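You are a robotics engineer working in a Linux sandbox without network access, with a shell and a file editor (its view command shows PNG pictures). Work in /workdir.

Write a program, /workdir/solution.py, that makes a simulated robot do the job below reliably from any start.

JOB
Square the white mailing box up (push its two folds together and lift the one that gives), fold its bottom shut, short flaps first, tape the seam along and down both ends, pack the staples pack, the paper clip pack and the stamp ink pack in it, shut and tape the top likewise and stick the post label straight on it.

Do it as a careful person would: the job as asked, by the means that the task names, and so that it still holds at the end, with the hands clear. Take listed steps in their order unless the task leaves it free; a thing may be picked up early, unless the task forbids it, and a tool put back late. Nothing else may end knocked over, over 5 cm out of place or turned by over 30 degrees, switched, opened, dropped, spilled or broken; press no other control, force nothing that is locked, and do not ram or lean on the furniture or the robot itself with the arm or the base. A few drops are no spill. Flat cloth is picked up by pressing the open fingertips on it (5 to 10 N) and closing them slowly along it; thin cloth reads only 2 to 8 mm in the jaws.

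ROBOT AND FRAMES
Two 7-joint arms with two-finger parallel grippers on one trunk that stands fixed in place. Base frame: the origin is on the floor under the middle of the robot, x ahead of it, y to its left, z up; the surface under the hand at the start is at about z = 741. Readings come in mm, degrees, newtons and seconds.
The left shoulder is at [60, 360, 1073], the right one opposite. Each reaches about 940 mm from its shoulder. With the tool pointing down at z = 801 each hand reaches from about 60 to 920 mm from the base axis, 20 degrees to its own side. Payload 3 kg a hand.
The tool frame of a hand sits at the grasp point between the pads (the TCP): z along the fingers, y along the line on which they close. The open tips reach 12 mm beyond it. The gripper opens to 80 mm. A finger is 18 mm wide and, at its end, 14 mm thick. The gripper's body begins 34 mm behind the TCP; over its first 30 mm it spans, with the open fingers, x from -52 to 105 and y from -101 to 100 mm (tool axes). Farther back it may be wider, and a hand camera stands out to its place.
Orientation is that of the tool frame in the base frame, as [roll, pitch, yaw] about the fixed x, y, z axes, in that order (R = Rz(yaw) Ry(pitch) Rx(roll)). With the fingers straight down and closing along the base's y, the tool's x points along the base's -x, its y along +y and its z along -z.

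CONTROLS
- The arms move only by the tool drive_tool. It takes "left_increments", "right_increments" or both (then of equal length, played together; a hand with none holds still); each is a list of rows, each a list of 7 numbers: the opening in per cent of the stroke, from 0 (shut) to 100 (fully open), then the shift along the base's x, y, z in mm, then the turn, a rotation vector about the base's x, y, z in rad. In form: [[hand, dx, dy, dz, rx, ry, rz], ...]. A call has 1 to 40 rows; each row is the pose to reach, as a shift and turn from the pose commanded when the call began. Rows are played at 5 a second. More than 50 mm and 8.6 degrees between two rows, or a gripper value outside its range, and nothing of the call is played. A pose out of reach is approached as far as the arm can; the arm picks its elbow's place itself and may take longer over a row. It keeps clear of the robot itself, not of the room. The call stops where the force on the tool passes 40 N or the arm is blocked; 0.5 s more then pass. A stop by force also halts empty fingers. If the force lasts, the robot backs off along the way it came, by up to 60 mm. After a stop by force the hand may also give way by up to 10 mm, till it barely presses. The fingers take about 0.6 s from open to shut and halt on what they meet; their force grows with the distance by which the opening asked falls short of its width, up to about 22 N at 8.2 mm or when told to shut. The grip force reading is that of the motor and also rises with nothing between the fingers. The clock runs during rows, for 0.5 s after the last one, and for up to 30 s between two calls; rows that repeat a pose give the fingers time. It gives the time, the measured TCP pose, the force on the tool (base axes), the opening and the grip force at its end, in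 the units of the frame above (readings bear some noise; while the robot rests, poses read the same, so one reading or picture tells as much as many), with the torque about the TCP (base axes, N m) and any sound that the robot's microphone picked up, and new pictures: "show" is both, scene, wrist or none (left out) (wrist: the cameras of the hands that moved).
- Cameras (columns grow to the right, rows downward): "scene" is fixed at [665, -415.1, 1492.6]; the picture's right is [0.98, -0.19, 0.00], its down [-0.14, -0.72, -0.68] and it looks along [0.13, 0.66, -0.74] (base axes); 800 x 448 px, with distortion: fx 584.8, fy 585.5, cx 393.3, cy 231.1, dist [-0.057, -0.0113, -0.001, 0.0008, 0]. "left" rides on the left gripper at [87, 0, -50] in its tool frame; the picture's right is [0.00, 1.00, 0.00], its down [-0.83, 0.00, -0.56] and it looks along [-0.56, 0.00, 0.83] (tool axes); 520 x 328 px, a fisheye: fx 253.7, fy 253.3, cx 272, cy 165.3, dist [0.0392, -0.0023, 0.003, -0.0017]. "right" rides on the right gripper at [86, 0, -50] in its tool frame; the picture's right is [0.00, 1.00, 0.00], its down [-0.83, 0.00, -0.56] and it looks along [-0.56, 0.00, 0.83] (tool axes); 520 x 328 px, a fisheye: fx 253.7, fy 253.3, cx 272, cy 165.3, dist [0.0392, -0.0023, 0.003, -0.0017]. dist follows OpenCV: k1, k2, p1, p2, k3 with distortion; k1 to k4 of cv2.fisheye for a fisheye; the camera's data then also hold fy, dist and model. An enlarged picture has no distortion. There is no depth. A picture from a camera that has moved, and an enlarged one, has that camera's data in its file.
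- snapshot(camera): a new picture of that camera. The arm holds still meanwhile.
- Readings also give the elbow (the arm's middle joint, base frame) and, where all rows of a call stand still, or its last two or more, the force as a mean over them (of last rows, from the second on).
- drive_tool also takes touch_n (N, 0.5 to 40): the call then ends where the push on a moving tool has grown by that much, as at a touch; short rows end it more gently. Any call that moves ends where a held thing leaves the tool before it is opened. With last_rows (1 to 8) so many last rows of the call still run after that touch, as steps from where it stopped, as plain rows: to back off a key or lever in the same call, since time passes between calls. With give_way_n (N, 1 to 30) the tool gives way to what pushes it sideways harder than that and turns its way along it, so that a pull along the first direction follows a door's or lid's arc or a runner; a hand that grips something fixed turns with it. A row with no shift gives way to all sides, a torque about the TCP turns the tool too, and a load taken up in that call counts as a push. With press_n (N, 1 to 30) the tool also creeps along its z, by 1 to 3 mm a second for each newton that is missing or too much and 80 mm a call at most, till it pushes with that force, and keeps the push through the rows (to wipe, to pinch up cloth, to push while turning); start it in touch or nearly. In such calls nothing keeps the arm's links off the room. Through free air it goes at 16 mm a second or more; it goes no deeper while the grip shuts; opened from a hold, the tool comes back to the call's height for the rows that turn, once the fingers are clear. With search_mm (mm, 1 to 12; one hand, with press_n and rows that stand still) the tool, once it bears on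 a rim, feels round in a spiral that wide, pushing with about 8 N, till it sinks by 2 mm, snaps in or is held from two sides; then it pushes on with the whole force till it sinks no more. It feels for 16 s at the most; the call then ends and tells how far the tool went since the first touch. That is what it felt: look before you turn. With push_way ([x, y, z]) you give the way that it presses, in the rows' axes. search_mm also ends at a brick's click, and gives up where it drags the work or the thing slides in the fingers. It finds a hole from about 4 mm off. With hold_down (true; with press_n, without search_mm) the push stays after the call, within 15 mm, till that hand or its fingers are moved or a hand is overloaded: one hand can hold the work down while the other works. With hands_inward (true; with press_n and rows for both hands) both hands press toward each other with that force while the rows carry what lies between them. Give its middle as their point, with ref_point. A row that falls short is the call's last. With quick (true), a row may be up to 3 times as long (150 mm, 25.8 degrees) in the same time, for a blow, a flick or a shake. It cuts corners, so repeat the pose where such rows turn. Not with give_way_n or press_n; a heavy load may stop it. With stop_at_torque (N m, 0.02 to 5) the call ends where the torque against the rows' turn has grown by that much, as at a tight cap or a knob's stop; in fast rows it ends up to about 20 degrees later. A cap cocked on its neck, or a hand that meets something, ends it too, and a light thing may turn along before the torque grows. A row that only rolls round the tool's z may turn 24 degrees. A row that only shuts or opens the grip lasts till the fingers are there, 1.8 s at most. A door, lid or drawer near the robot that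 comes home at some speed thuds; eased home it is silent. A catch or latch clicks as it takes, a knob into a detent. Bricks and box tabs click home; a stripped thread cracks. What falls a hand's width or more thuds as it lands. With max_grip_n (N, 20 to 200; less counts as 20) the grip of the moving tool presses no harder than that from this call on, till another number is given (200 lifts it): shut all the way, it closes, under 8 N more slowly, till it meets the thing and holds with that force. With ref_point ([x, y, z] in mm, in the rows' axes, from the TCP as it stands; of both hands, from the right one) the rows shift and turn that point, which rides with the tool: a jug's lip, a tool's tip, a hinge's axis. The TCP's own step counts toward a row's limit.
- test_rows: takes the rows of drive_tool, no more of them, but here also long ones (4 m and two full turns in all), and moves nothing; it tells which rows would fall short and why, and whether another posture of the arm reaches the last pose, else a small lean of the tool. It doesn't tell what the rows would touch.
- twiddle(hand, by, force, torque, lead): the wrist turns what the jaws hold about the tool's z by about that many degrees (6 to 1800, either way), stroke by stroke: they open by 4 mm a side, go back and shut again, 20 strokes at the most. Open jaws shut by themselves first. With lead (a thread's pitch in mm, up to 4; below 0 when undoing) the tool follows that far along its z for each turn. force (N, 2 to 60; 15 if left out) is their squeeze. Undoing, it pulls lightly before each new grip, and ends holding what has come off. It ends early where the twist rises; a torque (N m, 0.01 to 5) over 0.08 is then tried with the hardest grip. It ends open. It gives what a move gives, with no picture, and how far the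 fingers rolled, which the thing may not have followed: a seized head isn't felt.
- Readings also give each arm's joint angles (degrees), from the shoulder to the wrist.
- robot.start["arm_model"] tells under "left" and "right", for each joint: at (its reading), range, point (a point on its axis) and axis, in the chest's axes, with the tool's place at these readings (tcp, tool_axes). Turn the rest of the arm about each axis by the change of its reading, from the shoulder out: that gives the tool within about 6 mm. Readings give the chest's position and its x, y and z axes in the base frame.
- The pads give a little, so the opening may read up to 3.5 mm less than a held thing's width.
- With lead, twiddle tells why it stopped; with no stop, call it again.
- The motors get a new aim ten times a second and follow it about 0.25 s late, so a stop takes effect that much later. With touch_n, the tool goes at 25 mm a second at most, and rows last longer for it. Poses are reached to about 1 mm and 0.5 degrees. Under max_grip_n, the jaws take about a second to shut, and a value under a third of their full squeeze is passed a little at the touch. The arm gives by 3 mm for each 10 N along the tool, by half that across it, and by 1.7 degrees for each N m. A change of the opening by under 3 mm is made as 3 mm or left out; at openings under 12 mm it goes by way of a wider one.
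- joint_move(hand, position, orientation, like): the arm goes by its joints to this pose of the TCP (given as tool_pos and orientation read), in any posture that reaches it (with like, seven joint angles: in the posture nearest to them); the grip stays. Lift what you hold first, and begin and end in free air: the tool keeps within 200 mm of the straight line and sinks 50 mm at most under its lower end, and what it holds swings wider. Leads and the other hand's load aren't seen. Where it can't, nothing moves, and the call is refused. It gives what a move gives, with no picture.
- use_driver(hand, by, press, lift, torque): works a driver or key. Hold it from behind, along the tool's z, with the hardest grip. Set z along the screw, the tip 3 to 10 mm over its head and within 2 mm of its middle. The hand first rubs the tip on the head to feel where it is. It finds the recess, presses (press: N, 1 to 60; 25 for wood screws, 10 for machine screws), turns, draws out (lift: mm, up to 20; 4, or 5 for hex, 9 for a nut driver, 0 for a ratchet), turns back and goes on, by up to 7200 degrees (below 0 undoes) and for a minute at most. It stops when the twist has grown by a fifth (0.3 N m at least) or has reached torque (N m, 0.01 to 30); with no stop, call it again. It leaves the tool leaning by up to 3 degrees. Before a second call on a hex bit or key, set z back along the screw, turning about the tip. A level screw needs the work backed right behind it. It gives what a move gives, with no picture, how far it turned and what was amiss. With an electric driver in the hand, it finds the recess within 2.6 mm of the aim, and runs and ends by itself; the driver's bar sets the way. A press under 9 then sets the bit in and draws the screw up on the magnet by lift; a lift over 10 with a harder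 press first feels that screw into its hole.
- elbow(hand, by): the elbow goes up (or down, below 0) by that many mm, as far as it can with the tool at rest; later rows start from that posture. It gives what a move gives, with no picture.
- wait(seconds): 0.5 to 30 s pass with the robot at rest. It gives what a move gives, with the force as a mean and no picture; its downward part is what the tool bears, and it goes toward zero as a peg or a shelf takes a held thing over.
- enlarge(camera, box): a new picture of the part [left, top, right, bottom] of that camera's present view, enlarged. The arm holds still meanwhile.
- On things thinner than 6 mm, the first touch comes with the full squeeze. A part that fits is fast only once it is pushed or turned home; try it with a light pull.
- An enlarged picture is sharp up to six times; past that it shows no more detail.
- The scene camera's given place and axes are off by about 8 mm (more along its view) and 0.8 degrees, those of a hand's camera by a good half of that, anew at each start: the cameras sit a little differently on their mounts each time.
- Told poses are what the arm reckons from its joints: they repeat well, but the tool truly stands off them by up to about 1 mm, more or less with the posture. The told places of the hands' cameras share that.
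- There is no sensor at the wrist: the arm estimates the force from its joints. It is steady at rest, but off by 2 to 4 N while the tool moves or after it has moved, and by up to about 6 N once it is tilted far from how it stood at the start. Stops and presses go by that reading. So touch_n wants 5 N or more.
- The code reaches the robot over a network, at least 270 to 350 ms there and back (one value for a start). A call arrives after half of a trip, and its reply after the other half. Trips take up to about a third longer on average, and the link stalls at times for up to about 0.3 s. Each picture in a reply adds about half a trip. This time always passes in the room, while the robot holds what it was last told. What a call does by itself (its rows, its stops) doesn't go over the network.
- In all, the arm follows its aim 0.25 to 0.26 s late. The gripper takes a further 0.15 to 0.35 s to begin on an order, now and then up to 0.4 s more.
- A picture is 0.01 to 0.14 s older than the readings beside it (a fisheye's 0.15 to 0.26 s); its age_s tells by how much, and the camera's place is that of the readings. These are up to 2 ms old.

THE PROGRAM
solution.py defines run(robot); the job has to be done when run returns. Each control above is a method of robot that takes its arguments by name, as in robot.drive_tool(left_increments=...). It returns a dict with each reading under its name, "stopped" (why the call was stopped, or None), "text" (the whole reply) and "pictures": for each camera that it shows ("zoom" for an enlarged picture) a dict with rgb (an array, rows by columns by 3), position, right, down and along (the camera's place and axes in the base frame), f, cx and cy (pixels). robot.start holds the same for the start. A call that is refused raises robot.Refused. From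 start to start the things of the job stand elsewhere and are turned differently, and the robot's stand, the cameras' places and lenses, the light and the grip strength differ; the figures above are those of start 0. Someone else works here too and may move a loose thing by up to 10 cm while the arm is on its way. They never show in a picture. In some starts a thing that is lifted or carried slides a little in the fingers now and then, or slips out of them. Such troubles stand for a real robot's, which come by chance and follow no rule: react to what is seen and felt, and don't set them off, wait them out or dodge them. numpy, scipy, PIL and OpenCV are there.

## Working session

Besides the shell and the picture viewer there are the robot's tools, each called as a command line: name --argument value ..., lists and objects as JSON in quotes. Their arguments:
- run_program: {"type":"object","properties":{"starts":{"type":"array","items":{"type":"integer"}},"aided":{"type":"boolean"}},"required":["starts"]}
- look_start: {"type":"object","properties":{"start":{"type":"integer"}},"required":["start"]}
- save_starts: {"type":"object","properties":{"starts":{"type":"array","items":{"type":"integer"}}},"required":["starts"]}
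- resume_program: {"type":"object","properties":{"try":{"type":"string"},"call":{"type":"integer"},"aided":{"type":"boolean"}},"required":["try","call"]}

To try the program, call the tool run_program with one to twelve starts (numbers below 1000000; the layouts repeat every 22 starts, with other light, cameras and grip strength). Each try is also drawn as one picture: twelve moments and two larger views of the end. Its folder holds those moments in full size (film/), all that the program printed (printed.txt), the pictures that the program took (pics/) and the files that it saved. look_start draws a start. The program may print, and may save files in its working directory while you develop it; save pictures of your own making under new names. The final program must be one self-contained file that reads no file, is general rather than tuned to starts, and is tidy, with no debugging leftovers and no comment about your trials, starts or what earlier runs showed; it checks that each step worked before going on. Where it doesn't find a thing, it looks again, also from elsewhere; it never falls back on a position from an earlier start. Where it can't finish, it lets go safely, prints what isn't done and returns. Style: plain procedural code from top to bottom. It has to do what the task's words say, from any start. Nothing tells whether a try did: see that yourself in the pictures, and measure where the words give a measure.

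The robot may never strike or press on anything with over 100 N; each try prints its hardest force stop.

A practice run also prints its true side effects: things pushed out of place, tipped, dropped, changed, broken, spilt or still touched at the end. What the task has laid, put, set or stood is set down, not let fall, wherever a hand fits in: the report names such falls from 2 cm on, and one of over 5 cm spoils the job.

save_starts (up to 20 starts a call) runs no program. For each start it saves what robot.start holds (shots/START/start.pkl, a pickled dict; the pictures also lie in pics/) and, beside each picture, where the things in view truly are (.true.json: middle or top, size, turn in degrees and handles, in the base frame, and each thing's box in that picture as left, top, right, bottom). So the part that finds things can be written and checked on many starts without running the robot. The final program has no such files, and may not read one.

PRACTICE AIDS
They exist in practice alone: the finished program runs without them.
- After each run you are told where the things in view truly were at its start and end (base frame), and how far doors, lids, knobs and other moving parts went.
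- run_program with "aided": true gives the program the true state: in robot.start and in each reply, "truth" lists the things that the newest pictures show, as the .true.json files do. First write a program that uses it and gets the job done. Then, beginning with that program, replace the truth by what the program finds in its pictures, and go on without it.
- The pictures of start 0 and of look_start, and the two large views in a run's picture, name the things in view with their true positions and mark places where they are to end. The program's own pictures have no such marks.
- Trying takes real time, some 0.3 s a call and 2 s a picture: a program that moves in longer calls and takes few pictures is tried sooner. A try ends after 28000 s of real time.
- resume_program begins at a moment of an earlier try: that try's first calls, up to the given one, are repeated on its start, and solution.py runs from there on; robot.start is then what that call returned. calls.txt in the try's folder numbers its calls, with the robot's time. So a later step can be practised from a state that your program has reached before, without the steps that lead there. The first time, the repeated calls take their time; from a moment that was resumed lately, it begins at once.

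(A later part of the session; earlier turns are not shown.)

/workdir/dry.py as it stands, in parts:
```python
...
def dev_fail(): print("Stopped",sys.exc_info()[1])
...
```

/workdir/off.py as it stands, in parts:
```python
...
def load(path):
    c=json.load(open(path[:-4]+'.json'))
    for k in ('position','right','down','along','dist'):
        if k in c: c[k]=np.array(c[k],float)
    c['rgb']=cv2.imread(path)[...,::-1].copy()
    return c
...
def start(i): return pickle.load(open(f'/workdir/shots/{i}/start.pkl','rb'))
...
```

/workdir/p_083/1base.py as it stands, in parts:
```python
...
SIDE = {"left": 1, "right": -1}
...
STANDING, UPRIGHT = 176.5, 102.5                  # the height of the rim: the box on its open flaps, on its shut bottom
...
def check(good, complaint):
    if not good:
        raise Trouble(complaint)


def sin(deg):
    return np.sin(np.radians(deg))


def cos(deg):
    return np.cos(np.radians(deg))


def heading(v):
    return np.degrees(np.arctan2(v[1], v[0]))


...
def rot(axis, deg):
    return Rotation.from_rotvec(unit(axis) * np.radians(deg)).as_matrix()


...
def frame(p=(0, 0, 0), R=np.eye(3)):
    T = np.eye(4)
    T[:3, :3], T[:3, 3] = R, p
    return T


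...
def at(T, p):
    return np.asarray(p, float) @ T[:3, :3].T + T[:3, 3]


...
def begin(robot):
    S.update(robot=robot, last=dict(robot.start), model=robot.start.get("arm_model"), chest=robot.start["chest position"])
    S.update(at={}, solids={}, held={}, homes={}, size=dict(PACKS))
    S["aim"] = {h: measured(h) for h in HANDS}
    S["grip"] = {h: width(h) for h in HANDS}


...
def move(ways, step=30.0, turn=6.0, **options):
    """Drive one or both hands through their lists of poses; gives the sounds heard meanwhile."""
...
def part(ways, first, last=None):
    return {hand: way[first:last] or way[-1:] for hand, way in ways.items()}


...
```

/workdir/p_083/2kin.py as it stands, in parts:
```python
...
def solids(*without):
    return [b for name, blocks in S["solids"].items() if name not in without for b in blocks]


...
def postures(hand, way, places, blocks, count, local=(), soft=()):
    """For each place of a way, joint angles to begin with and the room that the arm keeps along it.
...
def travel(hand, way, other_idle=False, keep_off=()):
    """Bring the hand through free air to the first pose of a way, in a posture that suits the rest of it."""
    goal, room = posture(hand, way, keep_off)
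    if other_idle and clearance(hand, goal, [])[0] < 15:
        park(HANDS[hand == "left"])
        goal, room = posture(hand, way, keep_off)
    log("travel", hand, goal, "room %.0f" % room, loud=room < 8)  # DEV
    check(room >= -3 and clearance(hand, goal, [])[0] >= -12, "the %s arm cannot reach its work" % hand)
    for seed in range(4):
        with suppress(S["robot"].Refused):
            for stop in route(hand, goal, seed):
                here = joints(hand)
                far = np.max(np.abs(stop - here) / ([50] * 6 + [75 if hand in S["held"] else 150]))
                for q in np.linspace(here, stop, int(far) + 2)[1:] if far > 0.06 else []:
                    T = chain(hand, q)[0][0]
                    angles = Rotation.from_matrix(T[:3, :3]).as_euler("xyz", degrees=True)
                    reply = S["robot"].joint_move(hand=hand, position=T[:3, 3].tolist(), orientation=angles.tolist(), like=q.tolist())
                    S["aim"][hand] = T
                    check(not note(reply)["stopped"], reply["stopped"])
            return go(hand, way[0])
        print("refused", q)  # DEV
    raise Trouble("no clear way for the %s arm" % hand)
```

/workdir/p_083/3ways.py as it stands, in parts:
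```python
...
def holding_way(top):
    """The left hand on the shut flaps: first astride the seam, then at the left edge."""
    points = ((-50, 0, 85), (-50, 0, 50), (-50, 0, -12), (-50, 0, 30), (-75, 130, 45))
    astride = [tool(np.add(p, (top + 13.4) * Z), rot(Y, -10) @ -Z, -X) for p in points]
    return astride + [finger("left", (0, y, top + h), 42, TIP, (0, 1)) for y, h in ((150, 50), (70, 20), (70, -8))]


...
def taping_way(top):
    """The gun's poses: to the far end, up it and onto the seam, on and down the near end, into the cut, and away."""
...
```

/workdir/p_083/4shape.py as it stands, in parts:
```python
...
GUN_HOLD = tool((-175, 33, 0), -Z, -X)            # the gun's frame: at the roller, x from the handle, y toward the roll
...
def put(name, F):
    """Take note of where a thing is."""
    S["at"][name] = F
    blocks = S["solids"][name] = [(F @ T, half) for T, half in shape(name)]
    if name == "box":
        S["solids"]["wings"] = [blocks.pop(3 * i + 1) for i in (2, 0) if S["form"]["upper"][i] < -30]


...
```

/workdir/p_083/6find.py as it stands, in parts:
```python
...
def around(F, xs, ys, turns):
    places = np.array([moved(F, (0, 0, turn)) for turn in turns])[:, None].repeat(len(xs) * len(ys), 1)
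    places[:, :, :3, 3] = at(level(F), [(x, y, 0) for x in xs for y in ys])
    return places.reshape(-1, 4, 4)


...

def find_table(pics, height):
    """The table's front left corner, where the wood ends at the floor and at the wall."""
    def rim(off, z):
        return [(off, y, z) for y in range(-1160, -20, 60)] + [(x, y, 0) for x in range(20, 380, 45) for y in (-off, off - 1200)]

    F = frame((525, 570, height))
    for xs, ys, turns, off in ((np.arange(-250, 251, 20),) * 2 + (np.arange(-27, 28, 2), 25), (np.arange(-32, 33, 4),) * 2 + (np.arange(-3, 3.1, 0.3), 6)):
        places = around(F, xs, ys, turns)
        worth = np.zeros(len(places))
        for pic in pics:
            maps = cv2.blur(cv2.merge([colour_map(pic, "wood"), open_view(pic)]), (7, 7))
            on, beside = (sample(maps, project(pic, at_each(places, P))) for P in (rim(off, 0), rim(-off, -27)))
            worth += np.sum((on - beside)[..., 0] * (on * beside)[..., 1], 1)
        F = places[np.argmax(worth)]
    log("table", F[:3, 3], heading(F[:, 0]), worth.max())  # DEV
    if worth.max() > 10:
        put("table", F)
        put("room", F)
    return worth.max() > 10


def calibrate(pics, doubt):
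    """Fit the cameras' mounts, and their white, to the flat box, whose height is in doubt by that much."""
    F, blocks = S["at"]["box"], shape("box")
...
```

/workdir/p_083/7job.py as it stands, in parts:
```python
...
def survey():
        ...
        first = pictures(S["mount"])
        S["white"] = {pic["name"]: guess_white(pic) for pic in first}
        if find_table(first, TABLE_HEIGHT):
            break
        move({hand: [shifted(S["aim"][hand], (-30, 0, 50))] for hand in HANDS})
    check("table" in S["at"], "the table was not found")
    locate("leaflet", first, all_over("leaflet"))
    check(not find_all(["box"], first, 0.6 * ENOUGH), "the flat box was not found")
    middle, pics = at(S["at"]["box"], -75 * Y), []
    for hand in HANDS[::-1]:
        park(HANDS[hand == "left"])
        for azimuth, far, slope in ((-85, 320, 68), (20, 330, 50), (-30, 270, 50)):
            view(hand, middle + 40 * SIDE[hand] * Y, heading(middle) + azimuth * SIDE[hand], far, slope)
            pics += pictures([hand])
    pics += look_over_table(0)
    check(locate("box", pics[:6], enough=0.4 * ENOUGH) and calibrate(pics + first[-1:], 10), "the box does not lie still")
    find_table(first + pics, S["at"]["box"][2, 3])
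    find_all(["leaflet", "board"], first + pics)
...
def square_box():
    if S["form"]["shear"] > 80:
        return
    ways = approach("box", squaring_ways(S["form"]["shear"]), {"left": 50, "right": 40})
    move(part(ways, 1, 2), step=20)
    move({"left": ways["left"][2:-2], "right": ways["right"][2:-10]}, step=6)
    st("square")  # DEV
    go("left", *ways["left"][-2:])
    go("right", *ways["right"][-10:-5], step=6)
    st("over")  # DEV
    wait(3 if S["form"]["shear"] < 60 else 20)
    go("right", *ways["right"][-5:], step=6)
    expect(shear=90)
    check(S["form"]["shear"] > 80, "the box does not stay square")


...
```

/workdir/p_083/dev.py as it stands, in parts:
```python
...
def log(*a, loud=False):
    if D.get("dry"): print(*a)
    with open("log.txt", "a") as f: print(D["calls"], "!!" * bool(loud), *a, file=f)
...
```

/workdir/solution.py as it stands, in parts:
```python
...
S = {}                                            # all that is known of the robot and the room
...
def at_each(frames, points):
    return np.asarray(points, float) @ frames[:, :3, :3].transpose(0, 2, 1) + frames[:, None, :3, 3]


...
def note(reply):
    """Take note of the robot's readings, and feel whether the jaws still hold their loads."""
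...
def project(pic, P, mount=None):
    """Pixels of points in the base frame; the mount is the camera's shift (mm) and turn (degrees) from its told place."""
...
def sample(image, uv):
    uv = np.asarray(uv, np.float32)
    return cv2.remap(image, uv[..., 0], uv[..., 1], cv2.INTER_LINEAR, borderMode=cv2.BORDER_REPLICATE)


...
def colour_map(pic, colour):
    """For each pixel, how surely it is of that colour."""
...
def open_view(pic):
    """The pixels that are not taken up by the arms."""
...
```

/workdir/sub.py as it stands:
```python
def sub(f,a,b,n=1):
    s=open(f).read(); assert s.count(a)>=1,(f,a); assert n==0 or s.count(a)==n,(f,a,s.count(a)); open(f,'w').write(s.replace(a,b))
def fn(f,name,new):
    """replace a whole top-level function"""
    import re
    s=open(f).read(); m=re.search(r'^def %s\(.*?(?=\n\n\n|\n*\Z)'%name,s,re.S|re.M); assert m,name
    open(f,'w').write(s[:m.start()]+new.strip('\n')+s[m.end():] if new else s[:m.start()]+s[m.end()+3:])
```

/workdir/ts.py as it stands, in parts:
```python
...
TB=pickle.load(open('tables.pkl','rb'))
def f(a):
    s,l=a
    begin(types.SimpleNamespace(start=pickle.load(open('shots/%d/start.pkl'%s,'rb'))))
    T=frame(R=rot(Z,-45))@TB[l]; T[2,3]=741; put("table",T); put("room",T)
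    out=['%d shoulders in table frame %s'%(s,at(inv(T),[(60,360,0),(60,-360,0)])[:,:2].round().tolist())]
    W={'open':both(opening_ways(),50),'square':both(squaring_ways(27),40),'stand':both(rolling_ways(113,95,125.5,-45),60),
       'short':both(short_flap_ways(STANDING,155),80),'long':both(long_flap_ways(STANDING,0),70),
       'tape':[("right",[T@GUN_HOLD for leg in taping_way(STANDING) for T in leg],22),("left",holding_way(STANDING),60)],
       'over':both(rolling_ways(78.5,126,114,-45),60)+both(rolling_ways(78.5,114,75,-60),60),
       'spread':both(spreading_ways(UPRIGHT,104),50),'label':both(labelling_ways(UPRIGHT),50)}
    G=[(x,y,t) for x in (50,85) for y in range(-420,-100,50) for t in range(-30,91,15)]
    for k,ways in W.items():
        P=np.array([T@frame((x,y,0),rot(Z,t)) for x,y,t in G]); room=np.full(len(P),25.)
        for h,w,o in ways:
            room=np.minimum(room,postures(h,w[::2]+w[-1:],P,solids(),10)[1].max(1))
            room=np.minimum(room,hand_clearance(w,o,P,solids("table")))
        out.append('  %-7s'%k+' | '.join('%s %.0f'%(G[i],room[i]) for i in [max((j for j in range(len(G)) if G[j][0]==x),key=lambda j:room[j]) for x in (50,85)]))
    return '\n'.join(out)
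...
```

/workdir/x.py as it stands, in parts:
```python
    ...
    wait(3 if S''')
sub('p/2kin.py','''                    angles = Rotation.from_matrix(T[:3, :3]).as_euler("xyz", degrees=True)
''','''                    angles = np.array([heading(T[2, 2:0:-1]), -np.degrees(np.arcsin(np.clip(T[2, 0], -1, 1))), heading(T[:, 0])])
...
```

```bash
cd /workdir && sed -n '/^def finger/,/^def sliding/p;/^def holding_way/,/^def tipping_way/p' p/3ways.py; sed -n '/^def stand_box_up/,/^def tape_seam/p' p/7job.py | grep -v "# DEV"
```

```text
def finger(hand, point, lean, spot, camera):
    """A hand that leans out to its own side, with a spot of its own at a point (ahead, outward, up)."""
    out = SIDE[hand] * Y
    T = tool(0 * Z, -out * sin(lean) - Z * cos(lean), camera[0] * X + camera[1] * (out * cos(lean) - Z * sin(lean)))
    return shifted(T, np.multiply(point, [1, SIDE[hand], 1]) - at(T, spot))


def sliding_ways(aside, goal):
def holding_way(top):
    """The left hand on the shut flaps: first astride the seam, then at the left edge."""
    points = ((-50, 0, 85), (-50, 0, 50), (-50, 0, -12), (-50, 0, 30), (-75, 130, 45))
    astride = [tool(np.add(p, (top + 13.4) * Z), rot(Y, -10) @ -Z, -X) for p in points]
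    return astride + [finger("left", (0, y, top + h), 42, TIP, (0, 1)) for y, h in ((150, 50), (70, 20), (70, -8))]


def raising_way():
    """The gun's poses from lying to hanging. Its head stays on the table at first, or its weight would turn it in the jaws."""
    stages = [(a, 0) for a in range(0, 61, 10)] + [(60, 20), (60, 100)]
    return [frame((175 * (cos(a) - 1), 0, 8 * sin(a) + 28 * (cos(a) - 1) + up), rot(Y, a)) for a, up in stages]


def swinging_way(F, camera, lean=0, roll=0, steepest=60):
    """The hand comes to the end of the lying gun's handle and goes up with it, while the gun turns between the pads."""
    ahead = unit(F[:3, 0] * (1, 1, 0))
    upright = tool(at(F, (-278, 33, 0)), -Z, camera * np.cross(F[:3, 1], Z))
    grasp = tool(upright[:3, 3], F[2, 1] * F[:3, 1] - Z, upright[:3, 0]) @ frame(R=rot(Y, lean) @ rot(X, roll))
    return [grasp @ frame(-90 * Z)] + [shifted(between(grasp, upright, a / steepest), (290 - 290 * cos(a) + 29 * sin(a)) * ahead
                                               + (290 * sin(a) + 29 * cos(a) - 29) * Z) for a in range(0, steepest + 1, 12)]


def gun_at(x, z, tilt):
    """The hanging gun with its roller in the seam's plane."""
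    u = X * sin(tilt) - Z * cos(tilt)
    return frame((x, 0, z), np.column_stack([u, np.cross(-Y, u), -Y]))


def taping_way(top):
    """The gun's poses: to the far end, up it and onto the seam, on and down the near end, into the cut, and away."""
    end = HALF_L + 3
    onto = [(end + 24, 90, 5), (end + 28, 15, 5), (end + 28, -42, 5), (end + 7, -42, 5)]
    first = [(end + 4.5, -33, 4), (end + 4.5, -14, 3), (end + 6, -6, 2), (end + 7, 5, 0), (end + 4.5, 11, 0), (end - 7, 12.5, 0),
             (end - 20, 7, 0), (45, 7, -4)]
    second = [(-40, 7, 6), (10 - end, 7.5, 8)]
    second += [(-end - r * cos(a), r * sin(a), t) for a, r, t in ((90, 8, 14), (67, 10, 30), (45, 13, 48), (22, 15, 64), (0, 16, 75))]
    second += [(-end - 15, -12, 75), (-end - 9, -15, 75), (-end - 8, -41, 75), (-end - 5, -41, 78), (-end - 7, -41, 60), (-end - 6, -41, 45)]
    cut = [(-end - 6, -41, t) for t in (39, 35, 31)]
    away = [(-end - 35, -41, 40), (-end - 35, 40, 20)]
    return [[gun_at(x, top + z, tilt) for x, z, tilt in leg] for leg in (onto, first, second, cut, away)]


def pack_hold(name, more=0):
    """The left hand on a pack, from the middle of its foot; it may lean more than it will in the box."""
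    (end, z, inset, lean), (length, breadth, height) = STOWAGE[name], S["size"][name]
    return tool((inset - np.sign(inset) * length / 2, 0, height - 4), rot(Y, -lean - more) @ -Z, X)


def stowing_way(name, more=0):
    """A pack's poses on its way down into the box, till its lowest edge stands."""
    (end, z, inset, lean), (length, breadth, height) = STOWAGE[name], S["size"][name]
    T = frame((end + np.sign(inset) * length / 2 - height / 2 * sin(more), 0, z + length / 2 * abs(sin(more))), rot(Y, more))
    return [shifted(T, up * Z) for up in (195 - z, 108 - z, 12, 0)]


def tipping_way(half, height, turn):
def stand_box_up():
    work = both(short_flap_ways(STANDING, 155), 80) + both(rolling_ways(113, 95, 125.5, -45), 60, frame(18 * X))
    goal = best_place(work, (-20, -10, 0, 10), 135, S["at"]["box"])
    middle = frame(-HALF_W * cos(S["form"]["shear"]) * Y)
    roll(113, 95, 125.5, -45, lambda F: F @ middle, goal @ frame(18 * X))
    expect(goal @ frame(R=rot(Z, 90)), stance="standing", shear=90)


def fold_short_flaps(rim):
    ways = short_flap_ways(rim, 155)
    if not all(reaches(hand, way) for hand, way in placed(facing(S["at"]["box"], 90), ways).items()):
        turn_box(best_place(both(ways, 80), (-30, -20, -10, 0), 135, S["at"]["box"]) @ frame(R=rot(Z, 90)), rim, (1, 3))
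    ways = approach("box", ways, 80, lambda F: facing(F, 90))
    move(part(ways, 1, 2), step=15)
    move(part(ways, 2, -4), step=6)
    wait(12)
    move(part(ways, -4, -1), step=8)
    move(part(ways, -1))
    expect(short=92)
    check(min(S["form"]["upper"][1::2]) > 82, "a short flap springs up too far")


def fold_long_flaps(rim):
    ways = approach("box", long_flap_ways(rim, min(S["form"]["upper"][::2])), 70, facing)
    move(part(ways, 1, 2), step=15)
    move(part(ways, 2, -4), step=6)
    wait(30)
    move(part(ways, -4), step=10)
    expect(long=50)
    check(min(S["form"]["upper"][::2]) > 38, "a long flap springs up too far")


def room_for(hand, name, way, opening):
    """The room that an arm and its hand have on a way to a thing."""
    return min(posture(hand, way)[1], 5 + hand_clearance(way, opening, [np.eye(4)], solids(name, "table", "board"))[0])


def tip_over(hand, name, F, half, height):
    """Lay down a thing that stands on the frame's origin, best along its x, or else the other way."""
    ways, rooms = [], []
    for back, turn, lean in product((0, 180), range(0, 360, 90), (0, 25)):
        G = F @ frame(R=rot(Z, back))
        ways.append([turned(G @ T, np.cross(F[:3, 3], Z), lean, at(G @ T, 12 * Z)) for T in tipping_way(half, height, turn)])
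        landing = at(G, (half + 0.7 * height, 0, 10))
        free = min(distance(landing, solids(name, "table", "board")) - height / 2, at(inv(S["at"]["table"]), landing)[0])
        rooms.append(min(free / 3, room_for(hand, name, ways[-1], 0), 15) - back / 60 - lean / 10)
    way = approach(name, {hand: [inv(S["at"][name]) @ T for T in ways[np.argmax(rooms)]]}, 80)[hand]
    grip(hand, 0)
    go(hand, *way[:2], step=15)
    go(hand, *way[2:], step=5)


def swing_gun_home():
    """Take the gun lightly by the end of its handle, so that it hangs, and lay it at its place right side up."""
    def worth(camera, lean, roll):
        return min(room_for("right", "tape gun", swinging_way(F, camera, lean, roll), 45), 15) - abs(lean) / 10 - abs(roll) / 2

    F, home = S["at"]["tape gun"], S["homes"]["tape gun"]
    choice = max(product((1, -1), (0, -20, 20, 40), (0, -12, 12)), key=lambda choice: worth(*choice))
    way = approach("tape gun", {"right": [inv(F) @ T for T in swinging_way(F, *choice)]}, 45)["right"]
    ease("right", *way[:2])
    check(abs(grip("right", 18) - 23) < 3.5, "the jaws missed the gun's handle")
    take("right", "tape gun", tool((-278, 33, 0), X, choice[0] * Z))
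    go("right", *way[2:], shifted(way[-1], 90 * Z), step=12)
    way = swinging_way(home, choice[0], steepest=84)[::-1]
    above = shifted(way[0], 40 * Z)
    travel("right", [turned(above, np.cross(Z, home[:3, 0]), 30, above[:3, 3]), above] + way)
    go("right", above, turn=3)
    longer = max(0, touch_down("right", 80)[2, 3] - way[0][2, 3])
    go("right", *[shifted(T, longer * cos(12 * i) * Z) for i, T in enumerate(way[:-1])], step=8)
    release("right", 45)
    put("tape gun", home)
    go("right", way[-1])


def gun_way():
    return [shifted(GUN_HOLD, 100 * Z)] + [T @ GUN_HOLD for T in raising_way()]


def find_gun():
    """Find the gun; if it has fallen, see that it lies flat where the hand can raise it."""
    for attempt in range(4 * ("tape gun" in S["homes"])):
        F = look_for_fallen("right", "tape gun")
        table = S["at"]["table"][2, 3]
        flat = frame((*F[:2, 3], table + 29), level(F)[:3, :3])
        if close(F, flat, 8, 6) and room_for("right", "tape gun", [flat @ T for T in gun_way()], 60) > 5:
            put("tape gun", flat)
            break
        check(attempt < 3, "the tape gun does not lie flat")
        if abs(F[2, 2]) < 0.5:
            tip_over("right", "tape gun", frame((*at(F, (-104, 60, 0))[:2], table), rot(Z, heading(-F[:3, 2]))), 25, 88)
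        else:
            swing_gun_home()
    look_at("tape gun", ["right"])


def fetch_gun():
    way = approach("tape gun", {"right": gun_way()}, 60)["right"]
    ease("right", *way[:2])
    check(abs(grip("right", 0) - 22) < 3, "the jaws missed the gun's handle")
    S["homes"].setdefault("tape gun", S["at"]["tape gun"])
    take("right", "tape gun", GUN_HOLD)
    go("right", *way[2:], step=15, turn=4)


def put_gun_back():
    home = S["homes"]["tape gun"]
    if not holds("right", "tape gun"):
        find_gun()
        if close(home, S["at"]["tape gun"], 30, 12):
            return
        fetch_gun()
    way = [home @ T @ S["held"]["right"][1] for T in raising_way()[::-1]]
    travel("right", way)
    go("right", *way, step=12, turn=4)
    release("right", 60)
    go("right", shifted(way[-1], 100 * Z))


def run_tape(top):
    """Run the gun up the far end, along the seam and down the near end, while the left hand holds the flaps down."""
    def legs():
        return [[F @ T @ S["held"]["right"][1] for T in leg] for leg in taping_way(top)]

    def roller():
        return inv(F) @ measured("right") @ inv(S["held"]["right"][1])

    def has_sunk(mm):
        """Take note that the roller hangs that much lower than reckoned: the gun may slide in the jaws."""
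        take("right", "tape gun", inv(F @ shifted(roller(), -mm * Z)) @ measured("right"))

    def sticks(heard, dabs):
        """Whether the tape is heard to unroll, if need be after dabbing it on the end wall."""
        for dab in dabs:
            if "rip" not in heard:
                heard = go("right", *[shifted(S["aim"]["right"], k * dab * F[:3, 0]) for k in (1, -1, -1, 0)], step=2 * dab)
        return "rip" in heard

    F = facing(S["at"]["box"])
    travel("right", sum(legs(), []), True)
    view("left", at(F, (HALF_L + 25, 0, top + 110)), heading(F[:3, 0]) - 15, 330, 32, False)
    take("right", "tape gun", seen_hold("right", "left"))
    if not close(GUN_HOLD, S["held"]["right"][1], 14, 12):
        put_gun_back()
        raise Trouble("the tape gun has slid in the jaws")
    gun_room = block(frame(top * Z), (55, -25, 100), (190, 25, 310))
    pressing = approach("box", {"left": holding_way(top)}, 60, facing, [gun_room])["left"]
    go("left", *pressing[:2], step=15)
    go("left", pressing[2], step=6)
    F = facing(S["at"]["box"])
    travel("right", sum(legs(), []))
    go("right", *legs()[0][:-1], step=15)
    heard = go("right", legs()[0][-1], step=3)
    F = F @ frame(np.clip(roller()[0, 3] - HALF_L - 15, -2, 4) * X)
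    check(sticks(heard, (4, 8, 12, 16, 20)), "the tape did not take hold")
    heard = go("right", *legs()[1][:3], step=6)
    if "rip" not in heard:
        sticks(go("right", legs()[1][1], step=6), (4, 8, 12))
    for i in range(3, 7):
        for attempt in range(5):
            go("right", *legs()[1][i - bool(attempt):i + 1], step=6)
            if roller()[0, 3] < taping_way(top)[1][i][0, 3] + 2.5:
                break
            has_sunk(5)
        check(width("right") < 24, "the gun's roller is caught")
    for attempt in range(4):
        above = roller()[2, 3] - top - 12.4
        if abs(above) > 1.5:
            has_sunk(above)
            go("right", legs()[1][-2], step=3)
    first, second, cut, away = legs()[1:]
    go("right", first[-1], step=6)
    go("left", pressing[3], step=8)
    grip("left", 80)
    go("left", *pressing[4:7])
    go("left", pressing[7], step=5)
    for T in second:
        go("right", T, step=6, turn=3)
    for T in cut:
        heard = go("right", T, turn=2)
        if "snap" in heard:
            break
    go("right", *away, step=10)
    go("left", pressing[6], pressing[5], step=10)


def tape_seam(top):
```

```bash
cd /workdir && cat > ts2.py <<'E'
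exec(open('ts.py').read().split('def f(a)')[0])
s,l=1023,11
begin(types.SimpleNamespace(start=pickle.load(open('shots/%d/start.pkl'%s,'rb'))))
T=frame(R=rot(Z,-45))@TB[l]; T[2,3]=741; put("table",T); put("room",T)
print(heading(T[:3,0]))
ts=range(-180,180,15); ys=range(-520,-150,50)
def f(a):
    x,top=a
    P=np.array([T@frame((x,y,0),rot(Z,t)) for y in ys for t in ts])
    out=[]
    for h,w in (("right",[T@GUN_HOLD for leg in taping_way(top) for T in leg]),("left",holding_way(top))):
        r=postures(h,w[::2]+w[-1:],P,solids(),14)[1].max(1).reshape(len(ys),-1)
        out.append('%s x=%d top %d\n     '%(h,x,top)+''.join('%4d'%t for t in ts)+'\n'+'\n'.join('%5d'%y+''.join('%4d'%min(v,25) if v>-30 else '   .' for v in row) for y,row in zip(ys,r)))
    return '\n'.join(out)
for r in Pool(2).imap(f,[(70,STANDING),(70,UPRIGHT)]): print(r)
E
time python3 ts2.py
```

```text
-55.68529628801267
right x=70 top 176
     -180-165-150-135-120-105 -90 -75 -60 -45 -30 -15   0  15  30  45  60  75  90 105 120 135 150 165
 -520  25  24  15   0   .   .   .   .   .   .   .   .   .   .   .  10  24  25  25  25  25  25  25  25
 -470  25  25  21   9   .   .   .   .   .   .   .   .   .   .   .   5  20  25  25  25  25  25  24  25
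 -420  25  25  25  17   3   .   .   .   .   .   .   .   .   .   .   1  17  25  25  25  25  21  20  25
 -370  -6  -6   6   2   4 -25   .   .   .   .   .   .   .   .   .  -6  16  25  25  25  23   9   7   6
 -320   .   .   .   . -13  -3 -18   1   .   .   .   .   .   .   . -10  15  25  25  25  14   0 -21   .
 -270   .   .   .   . -27 -21  -4  11   2   .   .   .   .   .   .   0  16  25  20  -7   .   .   .   .
 -220   .   .   .   .   .   . -23   0   9   .   .   .   .   0   .   1  18  18 -22   .   .   .   .   .
 -170   .   .   .   .   .   .   . -19   5   .   .   .   .   8   2   6  21   .   .   .   .   .   .   .
left x=70 top 176
     -180-165-150-135-120-105 -90 -75 -60 -45 -30 -15   0  15  30  45  60  75  90 105 120 135 150 165
 -520   .   .   .   .   .   .   .   .   .   .   .   .   . -28   .   .   .   .   .   .   .   .   .   .
 -470   .   .   .   .   .   .   .   .   .   .   .   .   . -15 -29   .   .   .   .   .   .   .   .   .
 -420   .   .   .   .   .   .   .   .   .   .   .   .   . -13 -17   .   .   .   .   .   .   .   .   .
 -370   .   .   .   .   .   .   .   .   .   .   .   .   . -23  -7 -24   .   .   .   .   .   .   .   .
 -320   .   .   .   .   .   .   .   .   .   .   .   .   .   .  -2 -18   .   .   .   .   .   .   .   .
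 -270   .   .   .   .   .   .   .   .   .   .   .   .   .   .  -4 -24   .   .   .   .   .   .   .   .
 -220   .   .   .   .   .   .   .   .   .   .   .   .   .   .  -3 -21   .   .   .   .   .   .   .   .
 -170   .   .   .   .   .   .   .   .   .   .   .   .   .   . -24 -17   .   .   .   .   .   .   .   .
right x=70 top 102
     -180-165-150-135-120-105 -90 -75 -60 -45 -30 -15   0  15  30  45  60  75  90 105 120 135 150 165
 -520  25  23  12   0   .   .   .   .   .   .   .   .   .   . -26  11  25  25  25  25  25  25  25  25
 -470  25  25  20   8   .   .   .   .   .   .   .   .   .   .   .   6  23  25  25  25  25  25  25  25
 -420  19  22  23  16   3   .   .   .   .   .   .   .   .   .   .   3  20  25  25  25  25  24  25  23
 -370   .   .  -6   1   4 -22   .   .   .   .   .   .   .   .   .   1  19  25  25  25  20  11   7 -13
 -320   .   .   .   . -14  -4 -12  -1   .   .   .   .   .   .   .   2  19  25  25  25  12   0   .   .
 -270   .   .   .   .   . -22  -5   9   2   .   .   .   .   .   .   4  20  25  21   . -26 -20   .   .
 -220   .   .   .   .   .   . -23  -2   8   .   .   .   .   2  -1   7  22  18 -28   .   .   .   .   .
 -170   .   .   .   .   .   .   . -19   3   .   .   .   .  10   6  11  21   .   .   .   .   .   .   .
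left x=70 top 102
     -180-165-150-135-120-105 -90 -75 -60 -45 -30 -15   0  15  30  45  60  75  90 105 120 135 150 165
 -520   .   .   .   .   .   .   .   .   .   .   .   .   . -20   .   .   .   .   .   .   .   .   .   .
 -470   .   .   .   .   .   .   .   .   .   .   .   .   . -14 -19   .   .   .   .   .   .   .   .   .
 -420   .   .   .   .   .   .   .   .   .   .   .   .   . -17  -5 -27   .   .   .   .   .   .   .   .
 -370   .   .   .   .   .   .   .   .   .   .   .   .   .   .   7 -15   .   .   .   .   .   .   .   .
 -320   .   .   .   .   .   .   .   .   .   .   .   .   .   .  15  -7   .   .   .   .   .   .   .   .
 -270   .   .   .   .   .   .   .   .   .   .   .   .   .   .  17 -28 -25   .   .   .   .   .   .   .
 -220   .   .   .   .   .   .   .   .   .   .   .   .   .   .  -4 -26 -23   .   .   .   .   .   .   .
 -170   .   .   .   .   .   .   .   .   .   .   .   .   .   . -28  -6 -28   .   .   .   .   .   .   .
real	0m3.228s
user	0m5.804s
sys	0m0.096s
```

```bash
cd /workdir && python3 - <<'E'
from sub import *
fn('p/6find.py','find_table','''
def find_table(pics, height):
    """The table's front left corner, where the wood ends at the floor and at the wall. The robot may stand askew to it."""
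    def rim(off, z):
        return [(off, y, z) for y in range(-1160, -20, 60)] + [(x, y, 0) for x in range(20, 380, 45) for y in (-off, off - 1200)]

    def best_near(F, steps, turns, off):
        places = around(F, steps, steps, turns)
        worth = np.zeros(len(places))
        for pic, maps in zip(pics, wood):
            on, beside = (sample(maps, project(pic, at_each(places, P))) for P in (rim(off, 0), rim(-off, -27)))
            worth += np.sum((on - beside)[..., 0] * (on * beside)[..., 1], 1)
        return worth.max(), places[np.argmax(worth)]

    wood = [cv2.blur(cv2.merge([colour_map(pic, "wood"), open_view(pic)]), (7, 7)) for pic in pics]
    rough = [best_near(frame(R=rot(Z, askew)) @ frame((525, 570, height)), range(-250, 251, 20), range(-27, 28, 2), 25) for askew in (-45, 0, 45)]
    worth, F = best_near(max(rough, key=lambda found: found[0])[1], range(-32, 33, 4), np.arange(-3, 3.1, 0.3), 6)
    log("table", F[:3, 3], heading(F[:, 0]), worth, [round(r[0]) for r in rough])  # DEV
    if worth > 10:
        put("table", F)
        put("room", F)
    return worth > 10
''')
sub('ft.py','''.replace("    if worth.max() > 10:","    S['w']=worth.max()\\n    if worth.max() > 10:")''','''.replace("    if worth > 10:","    S['w']=worth; S['r']=[round(r[0]) for r in rough]\\n    if worth > 10:")''')
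sub('ft.py',"round(S['w']),round(t,1)","round(S['w']),round(t,1),S['r']")
sub('ft.py',"print(len(R),","print('closest rival',sorted((round(sorted(r[5])[1]/max(r[5]),2),r[0]) for r in R if len(r)>3)[-6:]);print(len(R),")
E
python3 b.py final; cp solution.py /tmp/new.py; cp final_084.py solution.py; time python3 ft.py
```

```text
(150, [-2.0, -5.0], np.float64(-0.4), 28, 1.0, [38, 28, 16])
(1000, [42.0, -54.0], np.float64(-0.2), 41, 0.9, [27, 45, 26])
(1023, [-5.0, 8.0], np.float64(-0.0), 28, 0.9, [44, 27, 16])
(1044, [58.0, -42.0], np.float64(-0.5), 48, 1.0, [19, 58, 24])
(1045, [-1.0, -7.0], np.float64(-0.2), 32, 1.0, [46, 24, 16])
(1067, [11.0, 5.0], np.float64(-0.2), 28, 1.1, [34, 20, 15])
(1088, [46.0, -50.0], np.float64(0.1), 49, 1.1, [15, 62, 31])
closest rival [(0.67, 1110), (0.69, 1063), (0.71, 18), (0.71, 260), (0.71, 1106), (0.74, 150)]
162 least worth [20, 21, 22, 22, 23, 23, 25, 26]
real	1m30.501s
user	2m25.254s
sys	0m26.464s
```

```bash
cd /workdir && sed -n '/^def carry_out/,$p' p/7job.py; python3 - <<'E'
from sub import *
sub('p/7job.py','''    middle, pics = at(S["at"]["box"], -75 * Y), []
''','''    check(all(np.linalg.norm(S["at"]["box"][:2, 3] - (60, 360 * side)) < 940 for side in SIDE.values()), "the box lies beyond one arm's reach")
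    middle, pics = at(S["at"]["box"], -75 * Y), []
''')
sub('p/7job.py','''    move({"left": ways["left"][2:-2], "right": ways["right"][2:-10]}, step=6)
''','''    raising = {"left": ways["left"][2:-2], "right": ways["right"][2:-10]}
    move(part(raising, 0, -3), step=6)
    move(part(raising, -3), step=3)
''')
E
sed -n '/^def pieces/,/^def move/p;/^def part(/,/^def placed/p' p/1base.py; python3 - <<'E'
import json,glob,numpy as np
r=[]
for s in range(1000,1022):
    for f in glob.glob('shots/%d/pics/*.true.json'%s):
        for t in json.load(open(f))['things']:
            if t['name']=='white mailing box inside':
                a=np.radians(t['yaw']+90); p=np.array(t['top'][:2])+45*np.array([np.cos(a),np.sin(a)])
                r.append((round(max(np.linalg.norm(p-(60,360*k)) for k in(1,-1))),s%22))
print(sorted(set(r))[-8:])
E
```

```text
def carry_out(words, step, *arguments):
    """Do a step; where it goes wrong, back off, look at the box and try again."""
    for attempt in range(5):
        try:
            if attempt:
                back_off()
            if attempt and step is not survey:
                look_at("box")
                bring_box_back()
            step(*arguments)
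            return True
        except (Trouble, S["robot"].Refused) as trouble:
            print("Could not %s: %s." % (words, trouble))
            dev_fail()  # DEV
    return False


def run(robot):
    begin(robot)
    for i, step in enumerate(STEPS):
        if dev_skip(i, step[0]):  # DEV
            continue  # DEV
        if not carry_out(*step):
            print("Not done:", "; ".join(step[0] for step in STEPS[i:]))
            break
    if dev_end():  # DEV
        return  # DEV
    let_go()
def pieces(ways, step, turn):
    """Cut ways that are played together into rows of at most that step and turn."""
    legs = max(len(w) for w in ways)
    ways = [w + w[-1:] * (legs - len(w)) for w in ways]
    rows = [[] for w in ways]
    for i in range(legs - 1):
        n = max(1, int(np.ceil(np.max([np.divide(gap(w[i], w[i + 1]), (step, turn)) for w in ways]) - 1e-6)))
        for w, row in zip(ways, rows):
            row += [between(w[i], w[i + 1], (k + 1) / n) for k in range(n)]
    return rows


def move(ways, step=30.0, turn=6.0, **options):
def part(ways, first, last=None):
    return {hand: way[first:last] or way[-1:] for hand, way in ways.items()}


def placed(F, ways):
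[(829, 13), (831, 1), (831, 17), (835, 11), (839, 16), (846, 8), (893, 0), (894, 10)]
```

```bash
cd /workdir && python3 - <<'E'
from sub import *
sub('p/7job.py','''    check(all(np.linalg.norm(S["at"]["box"][:2, 3] - (60, 360 * side)) < 940 for side in SIDE.values()), "the box lies beyond one arm's reach")
''','''    for hand, side in SIDE.items():
        own_half = at(S["at"]["box"], (100 * side - 75) * Y)
        check(np.linalg.norm(own_half[:2] - (60, 360 * side)) < 940, "the box lies beyond the %s arm's reach" % hand)
''')
sub('p/7job.py','''    move(part(raising, 0, -3), step=6)
    move(part(raising, -3), step=3)
''','''    nearly_upright = max(1, len(raising["left"]) - 3)
    move(part(raising, 0, nearly_upright), step=6)
    move(part(raising, nearly_upright), step=3)
''')
sub('p/2kin.py','''check(not note(reply)["stopped"], reply["stopped"])''','''check(not note(reply)["stopped"], "the %s arm met something unseen" % hand)''')
sub('p/7job.py','''look at the box and try again."""
    for attempt in range(5):''','''look at the box and try again, but not after a second knock."""
    knocks = 0
    for attempt in range(5):''')
sub('p/7job.py','''            dev_fail()  # DEV
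''','''            dev_fail()  # DEV
            knocks += "unseen" in str(trouble)
        if knocks > 1:
            break
''')
E
python3 b.py see last=3 && python3 -c "import ast;ast.parse(open('solution.py').read())"; timeout 550 python3 dry.py 0 7
```

```text
 0 step 4 tilt 0 room 14 {} []
 7 step 4 tilt 0 room 9 {} []
```

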